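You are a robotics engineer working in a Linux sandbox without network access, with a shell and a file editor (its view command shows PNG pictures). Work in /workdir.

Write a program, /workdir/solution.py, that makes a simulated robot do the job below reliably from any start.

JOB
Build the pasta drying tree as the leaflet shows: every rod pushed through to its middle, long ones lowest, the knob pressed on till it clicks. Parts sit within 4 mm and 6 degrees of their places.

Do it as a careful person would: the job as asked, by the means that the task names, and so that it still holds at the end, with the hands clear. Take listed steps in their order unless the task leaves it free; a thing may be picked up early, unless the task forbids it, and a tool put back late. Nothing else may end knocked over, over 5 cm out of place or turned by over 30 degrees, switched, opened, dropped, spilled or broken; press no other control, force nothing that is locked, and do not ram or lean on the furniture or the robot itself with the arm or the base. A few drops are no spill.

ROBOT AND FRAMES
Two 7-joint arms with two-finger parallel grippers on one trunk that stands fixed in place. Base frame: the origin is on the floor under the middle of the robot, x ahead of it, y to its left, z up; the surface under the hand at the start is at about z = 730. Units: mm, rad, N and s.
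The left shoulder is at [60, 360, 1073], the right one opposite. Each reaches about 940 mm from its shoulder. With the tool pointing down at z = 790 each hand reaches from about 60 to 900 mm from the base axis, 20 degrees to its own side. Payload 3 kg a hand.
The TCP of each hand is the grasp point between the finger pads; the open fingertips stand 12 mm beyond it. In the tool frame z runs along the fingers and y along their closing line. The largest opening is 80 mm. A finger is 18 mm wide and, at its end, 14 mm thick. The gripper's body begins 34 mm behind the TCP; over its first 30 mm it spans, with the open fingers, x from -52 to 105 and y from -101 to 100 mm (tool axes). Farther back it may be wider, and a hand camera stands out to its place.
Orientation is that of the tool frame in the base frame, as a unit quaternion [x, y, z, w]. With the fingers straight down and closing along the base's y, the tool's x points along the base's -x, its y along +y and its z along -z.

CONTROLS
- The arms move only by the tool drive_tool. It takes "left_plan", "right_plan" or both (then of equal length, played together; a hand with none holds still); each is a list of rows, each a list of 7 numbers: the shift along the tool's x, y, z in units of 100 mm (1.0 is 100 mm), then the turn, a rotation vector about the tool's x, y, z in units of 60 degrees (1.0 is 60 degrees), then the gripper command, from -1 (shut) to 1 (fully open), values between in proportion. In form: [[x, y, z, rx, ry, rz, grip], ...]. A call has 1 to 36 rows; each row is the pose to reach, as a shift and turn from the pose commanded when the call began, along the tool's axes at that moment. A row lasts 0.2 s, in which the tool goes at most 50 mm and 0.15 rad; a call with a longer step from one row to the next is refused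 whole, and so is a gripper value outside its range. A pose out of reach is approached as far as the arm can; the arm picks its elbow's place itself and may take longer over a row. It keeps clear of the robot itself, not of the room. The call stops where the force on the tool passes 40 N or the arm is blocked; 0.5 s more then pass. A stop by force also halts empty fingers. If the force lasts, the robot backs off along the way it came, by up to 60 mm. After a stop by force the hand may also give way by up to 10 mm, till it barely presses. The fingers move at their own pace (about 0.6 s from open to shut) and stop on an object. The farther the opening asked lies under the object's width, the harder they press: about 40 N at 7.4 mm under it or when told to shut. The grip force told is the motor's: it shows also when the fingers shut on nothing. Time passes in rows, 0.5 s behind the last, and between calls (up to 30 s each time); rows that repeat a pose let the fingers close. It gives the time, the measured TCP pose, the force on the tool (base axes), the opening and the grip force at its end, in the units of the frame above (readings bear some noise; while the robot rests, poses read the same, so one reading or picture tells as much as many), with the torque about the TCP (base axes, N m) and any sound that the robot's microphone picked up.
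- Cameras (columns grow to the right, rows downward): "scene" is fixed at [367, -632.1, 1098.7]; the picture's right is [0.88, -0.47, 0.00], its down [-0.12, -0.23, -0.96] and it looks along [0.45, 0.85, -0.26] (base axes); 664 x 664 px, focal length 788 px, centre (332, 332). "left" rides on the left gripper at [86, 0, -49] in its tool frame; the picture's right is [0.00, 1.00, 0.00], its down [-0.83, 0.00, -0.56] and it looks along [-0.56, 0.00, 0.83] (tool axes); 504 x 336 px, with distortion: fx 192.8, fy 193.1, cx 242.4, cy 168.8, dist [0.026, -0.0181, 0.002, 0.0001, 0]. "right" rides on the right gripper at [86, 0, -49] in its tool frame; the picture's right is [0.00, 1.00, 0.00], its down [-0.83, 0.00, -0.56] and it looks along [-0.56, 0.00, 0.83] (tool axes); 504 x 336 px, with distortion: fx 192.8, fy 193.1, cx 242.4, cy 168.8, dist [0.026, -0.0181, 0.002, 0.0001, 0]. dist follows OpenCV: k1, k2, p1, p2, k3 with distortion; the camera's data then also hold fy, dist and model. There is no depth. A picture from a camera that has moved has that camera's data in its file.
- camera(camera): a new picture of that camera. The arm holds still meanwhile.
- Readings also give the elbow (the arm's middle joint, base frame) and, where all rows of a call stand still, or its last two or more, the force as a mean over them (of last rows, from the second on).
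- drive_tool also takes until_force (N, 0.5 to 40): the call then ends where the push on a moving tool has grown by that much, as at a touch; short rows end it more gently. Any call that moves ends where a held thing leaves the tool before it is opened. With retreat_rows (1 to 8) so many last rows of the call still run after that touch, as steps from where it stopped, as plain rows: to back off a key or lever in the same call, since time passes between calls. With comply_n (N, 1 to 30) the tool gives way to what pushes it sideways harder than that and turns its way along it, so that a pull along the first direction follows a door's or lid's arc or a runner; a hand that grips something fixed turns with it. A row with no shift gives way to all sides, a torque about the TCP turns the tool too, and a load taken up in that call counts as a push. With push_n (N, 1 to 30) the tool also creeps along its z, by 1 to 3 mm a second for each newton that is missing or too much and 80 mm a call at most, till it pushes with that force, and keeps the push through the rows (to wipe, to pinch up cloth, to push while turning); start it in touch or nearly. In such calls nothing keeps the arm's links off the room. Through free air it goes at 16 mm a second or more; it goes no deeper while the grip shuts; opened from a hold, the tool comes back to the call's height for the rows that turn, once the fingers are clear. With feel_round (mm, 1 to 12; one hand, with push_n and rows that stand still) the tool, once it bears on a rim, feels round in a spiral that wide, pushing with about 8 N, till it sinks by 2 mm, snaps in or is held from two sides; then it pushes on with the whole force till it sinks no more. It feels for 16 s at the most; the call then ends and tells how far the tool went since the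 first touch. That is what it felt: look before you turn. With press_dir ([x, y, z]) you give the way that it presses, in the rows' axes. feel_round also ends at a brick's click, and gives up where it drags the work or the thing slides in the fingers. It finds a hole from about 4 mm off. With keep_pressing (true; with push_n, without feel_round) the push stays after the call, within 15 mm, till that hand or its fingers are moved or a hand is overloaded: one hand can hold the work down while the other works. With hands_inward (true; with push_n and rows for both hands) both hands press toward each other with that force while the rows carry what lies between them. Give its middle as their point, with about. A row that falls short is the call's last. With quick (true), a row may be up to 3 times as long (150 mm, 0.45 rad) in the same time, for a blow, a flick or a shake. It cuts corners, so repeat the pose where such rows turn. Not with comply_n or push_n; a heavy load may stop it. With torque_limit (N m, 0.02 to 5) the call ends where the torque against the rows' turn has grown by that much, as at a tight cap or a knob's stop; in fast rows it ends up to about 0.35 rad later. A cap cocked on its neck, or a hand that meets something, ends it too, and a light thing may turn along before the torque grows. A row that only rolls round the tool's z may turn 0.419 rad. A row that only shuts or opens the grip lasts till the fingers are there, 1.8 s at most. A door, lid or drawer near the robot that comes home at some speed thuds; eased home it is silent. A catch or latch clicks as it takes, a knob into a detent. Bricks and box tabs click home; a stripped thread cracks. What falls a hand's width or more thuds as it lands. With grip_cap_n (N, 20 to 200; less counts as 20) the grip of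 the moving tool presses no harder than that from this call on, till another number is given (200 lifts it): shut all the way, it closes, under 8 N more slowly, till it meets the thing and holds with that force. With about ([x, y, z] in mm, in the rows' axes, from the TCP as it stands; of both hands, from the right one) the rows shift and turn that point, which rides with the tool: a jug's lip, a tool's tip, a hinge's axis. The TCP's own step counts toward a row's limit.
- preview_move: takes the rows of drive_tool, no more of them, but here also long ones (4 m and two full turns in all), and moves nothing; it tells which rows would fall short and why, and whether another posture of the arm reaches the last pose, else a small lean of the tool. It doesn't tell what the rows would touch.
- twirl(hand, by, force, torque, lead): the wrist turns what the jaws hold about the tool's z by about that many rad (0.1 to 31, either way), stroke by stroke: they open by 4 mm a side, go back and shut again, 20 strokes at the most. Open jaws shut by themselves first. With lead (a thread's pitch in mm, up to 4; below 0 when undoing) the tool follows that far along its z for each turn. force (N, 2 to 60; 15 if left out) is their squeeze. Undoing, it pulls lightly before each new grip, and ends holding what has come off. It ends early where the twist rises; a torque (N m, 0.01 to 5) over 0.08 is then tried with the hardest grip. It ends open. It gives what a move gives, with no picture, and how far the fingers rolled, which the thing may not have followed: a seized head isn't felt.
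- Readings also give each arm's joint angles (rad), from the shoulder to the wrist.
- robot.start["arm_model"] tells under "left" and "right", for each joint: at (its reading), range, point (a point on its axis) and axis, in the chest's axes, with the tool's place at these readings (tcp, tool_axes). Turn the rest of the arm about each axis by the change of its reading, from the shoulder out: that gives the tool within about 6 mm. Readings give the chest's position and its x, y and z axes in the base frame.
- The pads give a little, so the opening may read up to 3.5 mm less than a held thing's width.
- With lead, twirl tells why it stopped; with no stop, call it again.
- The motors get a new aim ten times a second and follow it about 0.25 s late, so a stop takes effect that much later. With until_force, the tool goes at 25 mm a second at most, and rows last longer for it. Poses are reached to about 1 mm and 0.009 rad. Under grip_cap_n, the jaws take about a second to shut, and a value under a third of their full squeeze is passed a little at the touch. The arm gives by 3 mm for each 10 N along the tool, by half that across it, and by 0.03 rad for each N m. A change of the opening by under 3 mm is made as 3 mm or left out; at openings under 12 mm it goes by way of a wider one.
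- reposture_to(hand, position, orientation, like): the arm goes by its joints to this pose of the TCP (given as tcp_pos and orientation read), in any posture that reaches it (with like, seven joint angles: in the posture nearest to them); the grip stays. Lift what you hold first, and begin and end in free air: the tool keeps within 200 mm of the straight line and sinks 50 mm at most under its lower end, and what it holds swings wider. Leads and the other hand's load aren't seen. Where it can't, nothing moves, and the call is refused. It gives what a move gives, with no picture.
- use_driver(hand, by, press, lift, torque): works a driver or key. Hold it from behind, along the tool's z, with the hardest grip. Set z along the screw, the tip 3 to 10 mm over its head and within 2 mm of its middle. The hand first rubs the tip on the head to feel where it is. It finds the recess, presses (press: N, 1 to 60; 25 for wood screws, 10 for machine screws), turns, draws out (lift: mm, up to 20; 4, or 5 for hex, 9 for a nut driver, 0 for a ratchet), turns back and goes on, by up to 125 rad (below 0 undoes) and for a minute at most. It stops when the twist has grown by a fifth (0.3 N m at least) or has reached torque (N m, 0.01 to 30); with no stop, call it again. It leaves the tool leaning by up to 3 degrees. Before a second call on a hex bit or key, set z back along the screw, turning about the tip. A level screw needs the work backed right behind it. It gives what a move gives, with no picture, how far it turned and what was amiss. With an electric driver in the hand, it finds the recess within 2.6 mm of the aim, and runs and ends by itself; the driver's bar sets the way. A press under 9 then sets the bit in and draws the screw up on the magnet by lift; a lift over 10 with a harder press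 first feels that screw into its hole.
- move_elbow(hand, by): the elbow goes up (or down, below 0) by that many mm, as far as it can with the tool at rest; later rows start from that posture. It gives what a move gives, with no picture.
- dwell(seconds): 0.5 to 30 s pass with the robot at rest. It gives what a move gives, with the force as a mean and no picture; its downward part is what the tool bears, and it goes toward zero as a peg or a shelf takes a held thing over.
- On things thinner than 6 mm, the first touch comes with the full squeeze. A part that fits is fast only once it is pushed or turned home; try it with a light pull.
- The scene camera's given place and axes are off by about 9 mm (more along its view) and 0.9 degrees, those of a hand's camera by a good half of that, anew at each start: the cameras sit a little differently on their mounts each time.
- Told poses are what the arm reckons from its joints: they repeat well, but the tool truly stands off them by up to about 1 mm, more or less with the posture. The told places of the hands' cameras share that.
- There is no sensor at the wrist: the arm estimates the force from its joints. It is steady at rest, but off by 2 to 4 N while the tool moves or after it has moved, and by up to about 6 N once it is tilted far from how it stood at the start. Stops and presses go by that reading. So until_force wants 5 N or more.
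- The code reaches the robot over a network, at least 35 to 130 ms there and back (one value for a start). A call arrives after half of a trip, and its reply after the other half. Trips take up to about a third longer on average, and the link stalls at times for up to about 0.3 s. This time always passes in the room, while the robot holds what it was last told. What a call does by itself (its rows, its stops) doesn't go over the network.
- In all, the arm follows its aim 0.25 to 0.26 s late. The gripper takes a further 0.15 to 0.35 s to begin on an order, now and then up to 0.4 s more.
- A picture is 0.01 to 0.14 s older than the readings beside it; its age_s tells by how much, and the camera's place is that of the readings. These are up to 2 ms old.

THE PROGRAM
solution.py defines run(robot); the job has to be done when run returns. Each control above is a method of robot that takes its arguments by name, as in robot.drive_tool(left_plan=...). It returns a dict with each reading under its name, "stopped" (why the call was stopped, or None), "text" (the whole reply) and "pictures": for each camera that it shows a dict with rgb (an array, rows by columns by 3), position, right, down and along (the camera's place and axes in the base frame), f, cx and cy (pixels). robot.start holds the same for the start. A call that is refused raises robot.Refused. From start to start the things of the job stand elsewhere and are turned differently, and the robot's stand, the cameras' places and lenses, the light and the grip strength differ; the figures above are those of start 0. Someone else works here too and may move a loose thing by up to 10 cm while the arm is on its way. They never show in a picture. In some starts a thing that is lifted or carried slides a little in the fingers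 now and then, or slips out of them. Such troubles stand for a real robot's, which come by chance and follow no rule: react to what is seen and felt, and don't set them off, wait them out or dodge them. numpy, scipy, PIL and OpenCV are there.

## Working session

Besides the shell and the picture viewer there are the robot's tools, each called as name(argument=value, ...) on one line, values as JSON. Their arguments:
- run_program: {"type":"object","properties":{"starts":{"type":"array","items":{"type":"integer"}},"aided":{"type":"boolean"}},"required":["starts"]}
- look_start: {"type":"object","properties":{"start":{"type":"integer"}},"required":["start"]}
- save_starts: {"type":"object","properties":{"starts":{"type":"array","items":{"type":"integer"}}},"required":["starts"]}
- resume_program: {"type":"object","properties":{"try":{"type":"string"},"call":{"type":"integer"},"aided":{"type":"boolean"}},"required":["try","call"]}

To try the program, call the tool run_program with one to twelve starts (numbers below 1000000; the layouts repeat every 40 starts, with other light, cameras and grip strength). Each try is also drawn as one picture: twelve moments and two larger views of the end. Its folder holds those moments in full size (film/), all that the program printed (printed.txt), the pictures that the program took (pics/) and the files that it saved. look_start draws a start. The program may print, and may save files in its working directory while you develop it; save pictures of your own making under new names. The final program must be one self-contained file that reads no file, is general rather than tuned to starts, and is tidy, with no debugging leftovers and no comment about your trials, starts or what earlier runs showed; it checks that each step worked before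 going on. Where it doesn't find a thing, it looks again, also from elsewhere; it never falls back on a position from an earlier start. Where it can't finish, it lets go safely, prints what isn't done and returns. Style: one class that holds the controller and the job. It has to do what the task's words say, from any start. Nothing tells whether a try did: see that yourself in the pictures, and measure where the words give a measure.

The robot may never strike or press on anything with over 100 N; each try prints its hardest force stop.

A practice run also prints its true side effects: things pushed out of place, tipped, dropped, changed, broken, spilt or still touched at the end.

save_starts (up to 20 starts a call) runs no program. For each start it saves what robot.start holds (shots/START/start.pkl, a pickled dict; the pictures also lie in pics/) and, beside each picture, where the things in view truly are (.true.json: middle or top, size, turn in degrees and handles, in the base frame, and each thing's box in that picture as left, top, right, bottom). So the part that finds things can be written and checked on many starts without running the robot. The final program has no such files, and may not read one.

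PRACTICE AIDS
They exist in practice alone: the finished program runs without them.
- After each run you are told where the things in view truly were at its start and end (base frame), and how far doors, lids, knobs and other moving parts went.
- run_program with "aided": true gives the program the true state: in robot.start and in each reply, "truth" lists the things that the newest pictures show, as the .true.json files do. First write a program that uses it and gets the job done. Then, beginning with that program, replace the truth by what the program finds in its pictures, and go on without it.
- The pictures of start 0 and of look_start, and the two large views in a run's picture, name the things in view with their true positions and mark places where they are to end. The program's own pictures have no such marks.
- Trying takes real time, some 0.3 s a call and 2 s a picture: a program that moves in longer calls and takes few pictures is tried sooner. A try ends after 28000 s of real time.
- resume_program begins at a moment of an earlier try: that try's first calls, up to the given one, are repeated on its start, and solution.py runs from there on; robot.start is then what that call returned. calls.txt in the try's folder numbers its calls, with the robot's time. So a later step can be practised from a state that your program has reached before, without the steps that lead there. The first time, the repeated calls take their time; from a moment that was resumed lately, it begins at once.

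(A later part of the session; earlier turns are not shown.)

```bash
cd /workdir && wc -l dev/p*.py && cat dev/build.sh && cat dev/p1_base.py
```

```text
  397 dev/p1_base.py
  497 dev/p2_vision.py
  252 dev/p3_motion.py
  143 dev/p4_look.py
   79 dev/p5_plan.py
  277 dev/p6_job.py
   33 dev/probe.py
 1678 total
#!/bin/sh
# build.sh        -> the clean solution.py ;  build.sh dev -> the same with the logging hooks
cd /workdir/dev
cat p1_base.py p2_vision.py p3_motion.py p4_look.py p5_plan.py p6_job.py > ../solution.py
[ "$1" = dev ] && printf '\n\nexec(open("/workdir/dev/hooks.py").read())\n' >> ../solution.py
python3 -m py_compile ../solution.py
"""Builds the pasta drying tree: post into the foot, six rods from the bottom up, knob on top.

Units are mm, rad and N. A pose is a 4 x 4 matrix in the robot's base frame.
"""
import functools
import heapq
import itertools
import re
from types import SimpleNamespace

import cv2
import numpy as np
from scipy import ndimage
from scipy.sparse import csgraph
from scipy.spatial.distance import cdist
from scipy.spatial.transform import Rotation

X, Y, Z = np.eye(3)
DEG = np.pi / 180
SIDES = ("left", "right")
CAMERAS = (*SIDES, "scene")
Setback = RuntimeError  # Raised where a step did not work and the parts have to be looked at again.

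# ---------------------------------------------------------------- the kit
# Foot: origin in the middle of its top, x along the long side of the socket.
FOOT_HALF, FOOT_HEIGHT = 70.0, 30.0
SOCKET_HALF, SOCKET_BEVEL = (14.25, 10.25), 2.0
# Post: origin on the shoulder that rests on the foot, z up to the peg, x as the foot's.
POST_HALF, POST_LENGTH = 16.0, 210.0
TENON_HALF, TENON_LENGTH = (14.0, 10.0), 24.0
PEG_RADIUS, PEG_LENGTH = 5.0, 12.0
BORE_RADIUS, BORE_BEVEL = 5.3, 1.7
# The bores from the bottom up: height, the post's axis that they follow, and their rod's colour.
BORES = ((80.0, 1, "green"), (102.0, 0, "green"), (124.0, 1, "yellow"),
         (146.0, 0, "yellow"), (168.0, 1, "red"), (190.0, 0, "red"))
# Rod: origin in its middle, z along it.
ROD_RADIUS, ROD_TIP, ROD_BEVEL = 5.0, 30.0, 1.5
ROD_LENGTH = {"green": 260.0, "yellow": 220.0, "red": 180.0}
# Knob: origin in the middle of its bored end, z to its tip; outline as (z, radius).
KNOB_OUTLINE = np.array([(0, 12), (14.5, 12), (22, 16), (31, 14.5), (38, 8.2), (41, 1.5)])
KNOB_BALL = 26.0
ROUND = ("knob", *ROD_LENGTH)
TABLE_Z, BOARD_Z = 730.0, 742.0
BOARD_HALF = (150.0, 370.0)
# Board: origin in the middle of its top. On it stand a wooden holder and the rack's two rails (centre, half size).
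BOARD_FITTINGS = (((29, 200, 10), (30, 28, 10)), ((58, -245, 6), (5, 118, 9)), ((-58, -245, 6), (5, 118, 9)))
# Leaflet: origin in the middle of its lower edge, x away from the reader.
LEAFLET_SIZE, LEAFLET_LEAN = (420.0, 297.0), 27 * DEG

# ---------------------------------------------------------------- poses


def among(thing, things):
    return any(thing is other for other in things)


def unit(v):
    v = np.asarray(v, float)
    return v / np.linalg.norm(v, axis=-1, keepdims=True)


def pose(position=(0, 0, 0), axes=np.eye(3)):
    T = np.eye(4)
    T[:3, :3], T[:3, 3] = axes, position
    return T


def turn(axis, angle):
    return pose(axes=Rotation.from_rotvec(np.asarray(axis, float) * angle).as_matrix())


def frame(position, z, x):
    """The pose with this z axis whose x axis is nearest to x."""
    z = unit(z)
    x = unit(x - z * np.dot(x, z))
    return pose(position, np.c_[x, np.cross(z, x), z])


def inv(T):
    return np.linalg.inv(T)


def apply(T, points):
    return np.asarray(points, float) @ T[:3, :3].T + T[:3, 3]


def shifted(T, shift):
    return pose(shift) @ T


def nudge(step):
    """The pose of a shift step[:3] and a rotation vector step[3:]."""
    return pose(step[:3], Rotation.from_rotvec(step[3:]).as_matrix())


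def step_of(T):
    return np.r_[T[:3, 3], Rotation.from_matrix(T[:3, :3]).as_rotvec()]


def apart(A, B):
    """Distance and angle between two poses."""
    step = step_of(inv(A) @ B)
    return np.linalg.norm(step[:3]), np.linalg.norm(step[3:])


def between(A, B, share):
    return A @ nudge(step_of(inv(A) @ B) * share)


def angle_between(a, b):
    return np.arccos(np.clip(np.dot(unit(a), unit(b)), -1, 1))


def swing(a, b):
    """The least turn that takes direction a to direction b."""
    axis = np.cross(a, b)
    return turn(axis / max(np.linalg.norm(axis), 1e-12), angle_between(a, b))


# ---------------------------------------------------------------- the arms
# Joint angles are those of the right arm; the left one reads the odd joints with the other sign.
JOINT_SIGN = {"left": np.array([-1, 1, -1, 1, -1, 1, -1]), "right": np.ones(7)}
LINKS = ((0, 0, 0), (0, 0, 0), (0, 0, 316), (82.5, 0, 0), (-82.5, 0, 384), (0, 0, 0), (-88, 0, 107))
FLANGE_TO_TCP = 100.0
MOUNT = pose((86, 0, -49.1), np.c_[Y, unit((-0.8269, 0, -0.5623)), unit((-0.5623, 0, 0.8269))])


def spin(axis, angles):
    """Rotation matrices about y (axis 1) or z (axis 2) for an array of angles."""
    R = np.zeros(np.shape(angles) + (3, 3))
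    i, j = (axis + 1) % 3, (axis + 2) % 3
    R[..., axis, axis] = 1
    R[..., i, i] = R[..., j, j] = np.cos(angles)
    R[..., j, i] = np.sin(angles)
    R[..., i, j] = -R[..., j, i]
    return R


def link_poses(shoulder, q):
    """Poses of the seven links and of the tool, for any array of joint vectors."""
    q = np.asarray(q, float)
    T = np.zeros(q.shape[:-1] + (8, 4, 4))
    T[..., 3, 3] = 1
    R, p = np.eye(3), shoulder
    for k, offset in enumerate(LINKS):
        p = p + R @ np.array(offset, float)
        R = R @ spin(2 - k % 2, q[..., k])
        T[..., k, :3, :3], T[..., k, :3, 3] = R, p
    T[..., 7, :3, :3], T[..., 7, :3, 3] = R, p + R[..., 2] * FLANGE_TO_TCP
    return T


def jacobian(links):
    """How the tool moves with each joint; shifts count in units of 300 mm."""
    axes = np.stack([links[..., k, :3, 2 - k % 2] for k in range(7)], -2)
    arms = links[..., 7:, :3, 3] - links[..., :7, :3, 3]
    return np.swapaxes(np.concatenate([np.cross(axes, arms) / 300, axes], -1), -1, -2)


def postures(arm, tool, step=2 * DEG):
    """All joint vectors within the joints' ranges that reach the tool pose, by the last joint."""
    q7 = np.tile(np.arange(arm.low[6], arm.high[6], step), 2)
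    flipped = np.arange(len(q7)) >= len(q7) // 2
    R6 = tool[:3, :3] @ spin(2, -q7)
    wrist = tool[:3, 3] - arm.shoulder - R6 @ (LINKS[6] + Z * FLANGE_TO_TCP)
    upper, fore = np.add(LINKS[2], LINKS[3]), np.array(LINKS[4], float)
    bend = ((wrist ** 2).sum(1) - upper @ upper - fore @ fore) / (2 * np.linalg.norm(upper) * np.linalg.norm(fore))
    q4 = angle_between(upper, fore) + np.arccos(np.clip(bend, -1, 1))
    in_fore = -(spin(1, -q4) @ upper + fore)
    in_wrist = -np.einsum("nji,nj->ni", R6, wrist)
    sine = -in_wrist[:, 1] / in_fore[:, 0]
    q5 = np.arcsin(np.clip(sine, -1, 1))
    q5 = np.where(flipped, np.pi - q5, q5)
    q6 = np.arctan2(in_fore[:, 0] * np.cos(q5), in_fore[:, 2]) - np.arctan2(in_wrist[:, 0], in_wrist[:, 2])
    R3 = R6 @ spin(1, -q6) @ spin(2, -q5) @ spin(1, -q4)
    q1, q3 = np.arctan2(R3[:, 1, 2], R3[:, 0, 2]), np.arctan2(R3[:, 2, 1], -R3[:, 2, 0])
    q = np.c_[q1, np.arccos(np.clip(R3[:, 2, 2], -1, 1)), q3, q4, q5, q6, q7][(abs(bend) < 1) & (abs(sine) < 1)]
    q = np.r_[q, q * (1, -1, 1, 1, 1, 1, 1) + np.pi * np.array((1, 0, 1, 0, 0, 0, 0))]
    q = (q - arm.low) % (2 * np.pi) + arm.low
    return q[(q < arm.high).all(1)]


def follow(arm, q, tools):
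    """The joint vectors by which the arm follows these tool poses from q, or None if it can't."""
    path = []
    for tool in tools:
        for _ in range(12):
            links = link_poses(arm.shoulder, q)
            error = np.r_[(tool[:3, 3] - links[7, :3, 3]) / 300,
                          Rotation.from_matrix(tool[:3, :3] @ links[7, :3, :3].T).as_rotvec()]
            if np.linalg.norm(error) < 3e-4:
                break
            J = jacobian(links)
            q = q + np.clip(J.T @ np.linalg.solve(J @ J.T + 2e-4 * np.eye(6), error), -0.3, 0.3)
        else:
            return None
        if (q < arm.low).any() or (q > arm.high).any():
            return None
        path.append(q)


def strain(arm, q):
    """How awkward postures are: joints near their ends, a stretched arm, an elbow low or inward."""
    room = np.minimum(q - arm.low, arm.high - q)
    elbow = link_poses(arm.shoulder, q)[..., 3, :3, 3] - arm.shoulder
    inward = -elbow[..., 1] * np.sign(arm.shoulder[1])
    return ((np.maximum(0.45 - room, 0) ** 2).sum(-1) * 12 + np.maximum(1.2 - q[..., 3], 0) ** 2 * 8
            + (np.maximum(inward - 130, 0) / 100) ** 2 + (np.maximum(120 - elbow[..., 2], 0) / 150) ** 2
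            + 0.05 * (q[..., [0, 2]] ** 2).sum(-1) + 0.1 * q[..., 4] ** 2)


# ---------------------------------------------------------------- shapes and clearances
# The robot and what it holds are balls (x, y, z, radius); the room is made of rounded blocks.


def balls(xs, ys, zs, radius):
    return np.array([(x, y, z, radius) for x in xs for y in ys for z in zs], float)


FINGER_PAD = balls((-7, 0, 7), (2, 12), (10, 3, -4), 2)
FINGER = np.vstack([FINGER_PAD] + [balls((-5.5, 5.5), [y], [z], 5) for y, z in ((13, -12), (18, -18), (21, -24), (21, -30))])
PALM = np.vstack([
    balls((-9, 9), np.linspace(-92, 92, 15), [-43], 9), balls([0], np.linspace(-78, 78, 9), [-62], 24),
    balls([0], np.linspace(-72, 72, 7), [-85], 31), balls([0], (-90, 90), (-62, -82, -104), 15),
    balls([-44], (-8, 8), (-49, -62, -76), 9), balls([91], [0], [-66], 21),
    balls([45], [0], [-85], 10), balls([62], [0], [-78], 10),
    balls([0], [0], (-120, -160), 48), balls([0], (-60, 60), [-122], 33)])
ARM = {2: balls([0], [0], (-190, -90, 0), 70), 3: balls([0], (-35, 35), [0], 68),
       4: np.r_[balls([0], [0], (-290, -210), 68), balls([0], (-55, 55), (-130, -65, 0), 56)],
       5: np.r_[balls([-44], [0], [0], 55), balls([-88], [0], (-35, 10), 52)]}


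def hand_balls(opening):
    finger = FINGER + (0, opening / 2, 0, 0)
    return np.vstack([finger, finger * (1, -1, 1, 1), PALM])


def moved_balls(T, shape):
    """The balls of a shape at one pose or at an array of poses."""
    centres = shape[:, :3] @ np.swapaxes(T[..., :3, :3], -1, -2) + T[..., None, :3, 3]
    return np.concatenate([centres, np.broadcast_to(shape[:, 3:], centres.shape[:-1] + (1,))], -1)


def arm_balls(links):
    return np.concatenate([moved_balls(links[..., k, :, :], shape) for k, shape in ARM.items()], -2)


def block(T, centre, half, radius=0.0):
    return T @ pose(centre), np.array(half, float), radius


def clearance(shape, blocks):
    """The least gap between balls (last two axes) and blocks; below 0 where they overlap."""
    least = np.full(shape.shape[:-2], 500.0)
    for T, half, radius in blocks:
        out = abs((shape[..., :3] - T[:3, 3]) @ T[:3, :3]) - half
        gap = np.linalg.norm(np.maximum(out, 0), axis=-1) + np.minimum(out.max(-1), 0)
        least = np.minimum(least, (gap - shape[..., 3]).min(-1) - radius)
    return least


def arm_blocks(arm, q):
    """An arm with room to spare, as the other one sees it."""
    links = link_poses(arm.shoulder, q)
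    return [block(links[7], (-10, 0, -72), (22, 82, 20), 22),
            block(links[7], (0, 0, -10), (4, max(arm.opening, arm.width) / 2 + 18, 16), 10),
            block(links[7], (60, 0, -70), (30, 0, 0), 26), block(links[7], (0, 0, -185), (0, 0, 55), 65),
            block(links[5], (-30, 0, 0), (30, 0, 0), 95), block(links[4], (0, 0, -190), (0, 0, 190), 100),
            block(links[2], (0, 0, -150), (0, 0, 150), 100)]


def finger_blocks(tool, width):
    return [shape for side in (1, -1) for shape in (
        block(tool, (0, side * (width / 2 + 9), 2), (9, 6, 10), 1.5),
        block(tool @ pose((0, side * (width / 2 + 11), -6)) @ turn(X, side * 25 * DEG), (0, 0, -16), (10.5, 6, 18), 1.5))]


def part_blocks(kind, T):
    if kind == "board":
        return [block(T, (0, 0, -10), (*BOARD_HALF, 10))] + [block(T, centre, half) for centre, half in BOARD_FITTINGS]
    if kind == "foot":
        return [block(T, (0, 0, -FOOT_HEIGHT / 2), (FOOT_HALF, FOOT_HALF, FOOT_HEIGHT / 2))]
    if kind == "leaflet":
        return [block(T @ turn(Y, LEAFLET_LEAN), (1, 0, LEAFLET_SIZE[1] / 2), (1, LEAFLET_SIZE[0] / 2, LEAFLET_SIZE[1] / 2))]
    if kind == "post":
        return [block(T, (0, 0, POST_LENGTH / 2), (POST_HALF, POST_HALF, POST_LENGTH / 2)),
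                block(T, (0, 0, -TENON_LENGTH / 2), (*TENON_HALF, TENON_LENGTH / 2)),
                block(T, (0, 0, POST_LENGTH), (0, 0, PEG_LENGTH - PEG_RADIUS), PEG_RADIUS)]
    if kind == "knob":
        return [block(T, (0, 0, KNOB_BALL), (0, 0, 0), 15.5), block(T, (0, 0, 8), (3, 3, 1), 9)]
    return [block(T, (0, 0, 0), (0, 0, ROD_LENGTH[kind] / 2 - 3), ROD_RADIUS)]


def part_balls(kind):
    if kind == "post":
        return np.vstack([balls((-10, 10), (-10, 10), np.linspace(6, POST_LENGTH - 6, 14), 6.5),
                          balls((-8, 8), (-4, 4), [6 - TENON_LENGTH], 6), balls([0], [0], [POST_LENGTH + 7], 5)])
    if kind == "knob":
        return np.r_[balls([0], [0], [KNOB_BALL], 15), balls((-5, 5), (-5, 5), [6], 6)]
    half = ROD_LENGTH[kind] / 2 - ROD_RADIUS
    return balls([0], [0], np.linspace(-half, half, int(half / 5)), ROD_RADIUS)


# ---------------------------------------------------------------- steps and grasps
# A step: the kind of part, what takes it, its place on that, and how far it slides in along its -z.
STEPS = [SimpleNamespace(name="the post into the foot", kind="post", base="foot", place=np.eye(4), depth=TENON_LENGTH),
         *(SimpleNamespace(name=f"a {kind} rod into bore {number}", kind=kind, base="post", depth=ROD_LENGTH[kind] / 2 + POST_HALF,
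                           place=frame(height * Z, np.eye(3)[axis], Z)) for number, (height, axis, kind) in enumerate(BORES, 1)),
         SimpleNamespace(name="the knob onto the post", kind="knob", base="post", place=pose(POST_LENGTH * Z), depth=PEG_LENGTH)]
KIT = {"post": 1, "green": 2, "yellow": 2, "red": 2, "knob": 1}
GRIP_WIDTH = {"post": (26, 35), "knob": (20, 44), **dict.fromkeys(ROD_LENGTH, (5, 13))}
HOVER, LIFT, STAND_OFF = 80.0, 55.0, 28.0


def symmetries(kind):
    """The turns that leave a part looking the same."""
    spins = [turn(Z, angle * DEG) for angle in range(0, 360, 180 if kind == "post" else 15)]
    return spins + [turn(X, np.pi) @ T for T in spins if kind in ROD_LENGTH]


def misfit(step, base, T):
    """How far a part at T stands out of its place along the way in, how far aside, and by what angle."""
    local = inv(base @ step.place) @ T
    position, axis = local[:3, 3], local[:3, 2]
    if step.kind in ROD_LENGTH:
        return position[2], np.linalg.norm(np.cross(position, axis)), np.arccos(min(abs(axis[2]), 1))
    twist = np.arccos(min(abs(local[0, 0]), 1)) if step.kind == "post" else 0
    return position[2], np.linalg.norm(position[:2]), max(angle_between(axis, Z), twist)


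def grasp(at, camera_side, tilt, back, opening, cost, section=np.eye(4)):
    """A tool pose in a part's frame: from the section's +x side at this height, tilted to point at the -z end."""
    T = section @ frame(at * Z, -X, camera_side * Z) @ turn(Y, -camera_side * tilt * DEG) @ pose(-back * Z)
    return SimpleNamespace(pose=T, opening=opening, cost=cost)


def post_sections():
    """Ways of the jaws round the post's square: pose, how far the tool stands back, opening and cost.

    At the end of its reach the hand has to lean; then one fingertip meets a face, and the other pad
    overlaps the far upper edge.
    """
    sections = [(np.eye(4), back, 2 * (POST_HALF + slack), (back / 8) ** 2 + (9 - slack) / 4) for back in (2, 7) for slack in (9, 5)]
    for lean, overlap, way in itertools.product(np.array((8, 13, 17, 20, 23, 26)) * DEG, (2, 4.5, 8, 12), (1, -1)):
        cos, sin = np.cos(lean), np.sin(lean)
        tip = np.array((POST_HALF + 2, POST_HALF - (overlap + (2 * POST_HALF + 2) * sin) / cos))
        near, far = tip @ (cos, -sin), POST_HALF * (cos + sin) + 3
        section = turn(Z, way * lean) @ pose(way * (near - far) / 2 * Y)
        sections.append((section, 12 + tip @ (sin, cos), near + far, 1 + 8 * lean + 12 / overlap))
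    return sections


@functools.cache
def grasps_of(kind):
    if kind == "post":
        return [grasp(at, side, tilt, back, opening, cost + ((at - 105) / 45) ** 2 + ((tilt - 15) / 40) ** 2 + (side < 0) * 0.3,
                      turn(Z, face * DEG) @ section)
                for k, (section, back, opening, cost) in enumerate(post_sections())
                for at, side, tilt, face in itertools.product(
                    (18, 40, 62, 84, 106, 130, 155, 185), (1, -1), range(-30, 61, 15) if k < 4 else (-15, 0, 15), (0, 90))]
    if kind == "knob":
        ways = ((0, KNOB_BALL, 31, 0), (-25, KNOB_BALL, 35, 4), (25, KNOB_BALL, 35, 4), (90, 20.5, 41, 5))
        return [grasp(0, side, tilt, back, width + 2 * slack,
                      cost + ((tilt - 30 * (skew < 90)) / 35) ** 2 + (back / 5) ** 2 + (9 - slack) / 4,
                      pose(at * Z) @ turn(X, skew * DEG))
                for (skew, at, width, cost), side, tilt, back, slack in itertools.product(
                    ways, (1, -1), (-50, -30, *range(-10, 71, 10)), (1, 4, 7.5), (9, 5))]
    return [grasp(at, 1, tilt, back, 2 * ROD_RADIUS + 2 * slack,
                  ((at - 80) / 25) ** 2 + ((tilt - 15) / 10) ** 2 + ((back - 3) / 4) ** 2 + (9 - slack) / 4)
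            for at, tilt, back, slack in itertools.product((66, 80, 96, 112), (6, 15, 27), (3, 6, 8.5, 10), (9, 5))
            if at < ROD_LENGTH[kind] / 2 - 8]


def tightness(gap, ample):
    """The cost of a small clearance."""
    return np.where(gap > 0.3, 6 * np.maximum(1 - gap / ample, 0) ** 2, np.inf)


def least_strain(arm, tool):
    return strain(arm, postures(arm, tool, 5 * DEG)).min(initial=np.inf)


def cheapest(searches):
    """The result and cost of the cheapest search, or None. A search is a cost so far and a generator
    that yields further costs and returns its result; it is run only while it is the cheapest."""
    heap = [(cost, k, search) for k, (cost, search) in enumerate(searches) if cost < np.inf]
    heapq.heapify(heap)
    while heap:
        cost, k, search = heapq.heappop(heap)
        try:
            cost += next(search)
        except StopIteration as end:
            return end.value, cost
        if cost < np.inf:
            heapq.heappush(heap, (cost, k, search))
    return None, np.inf
```

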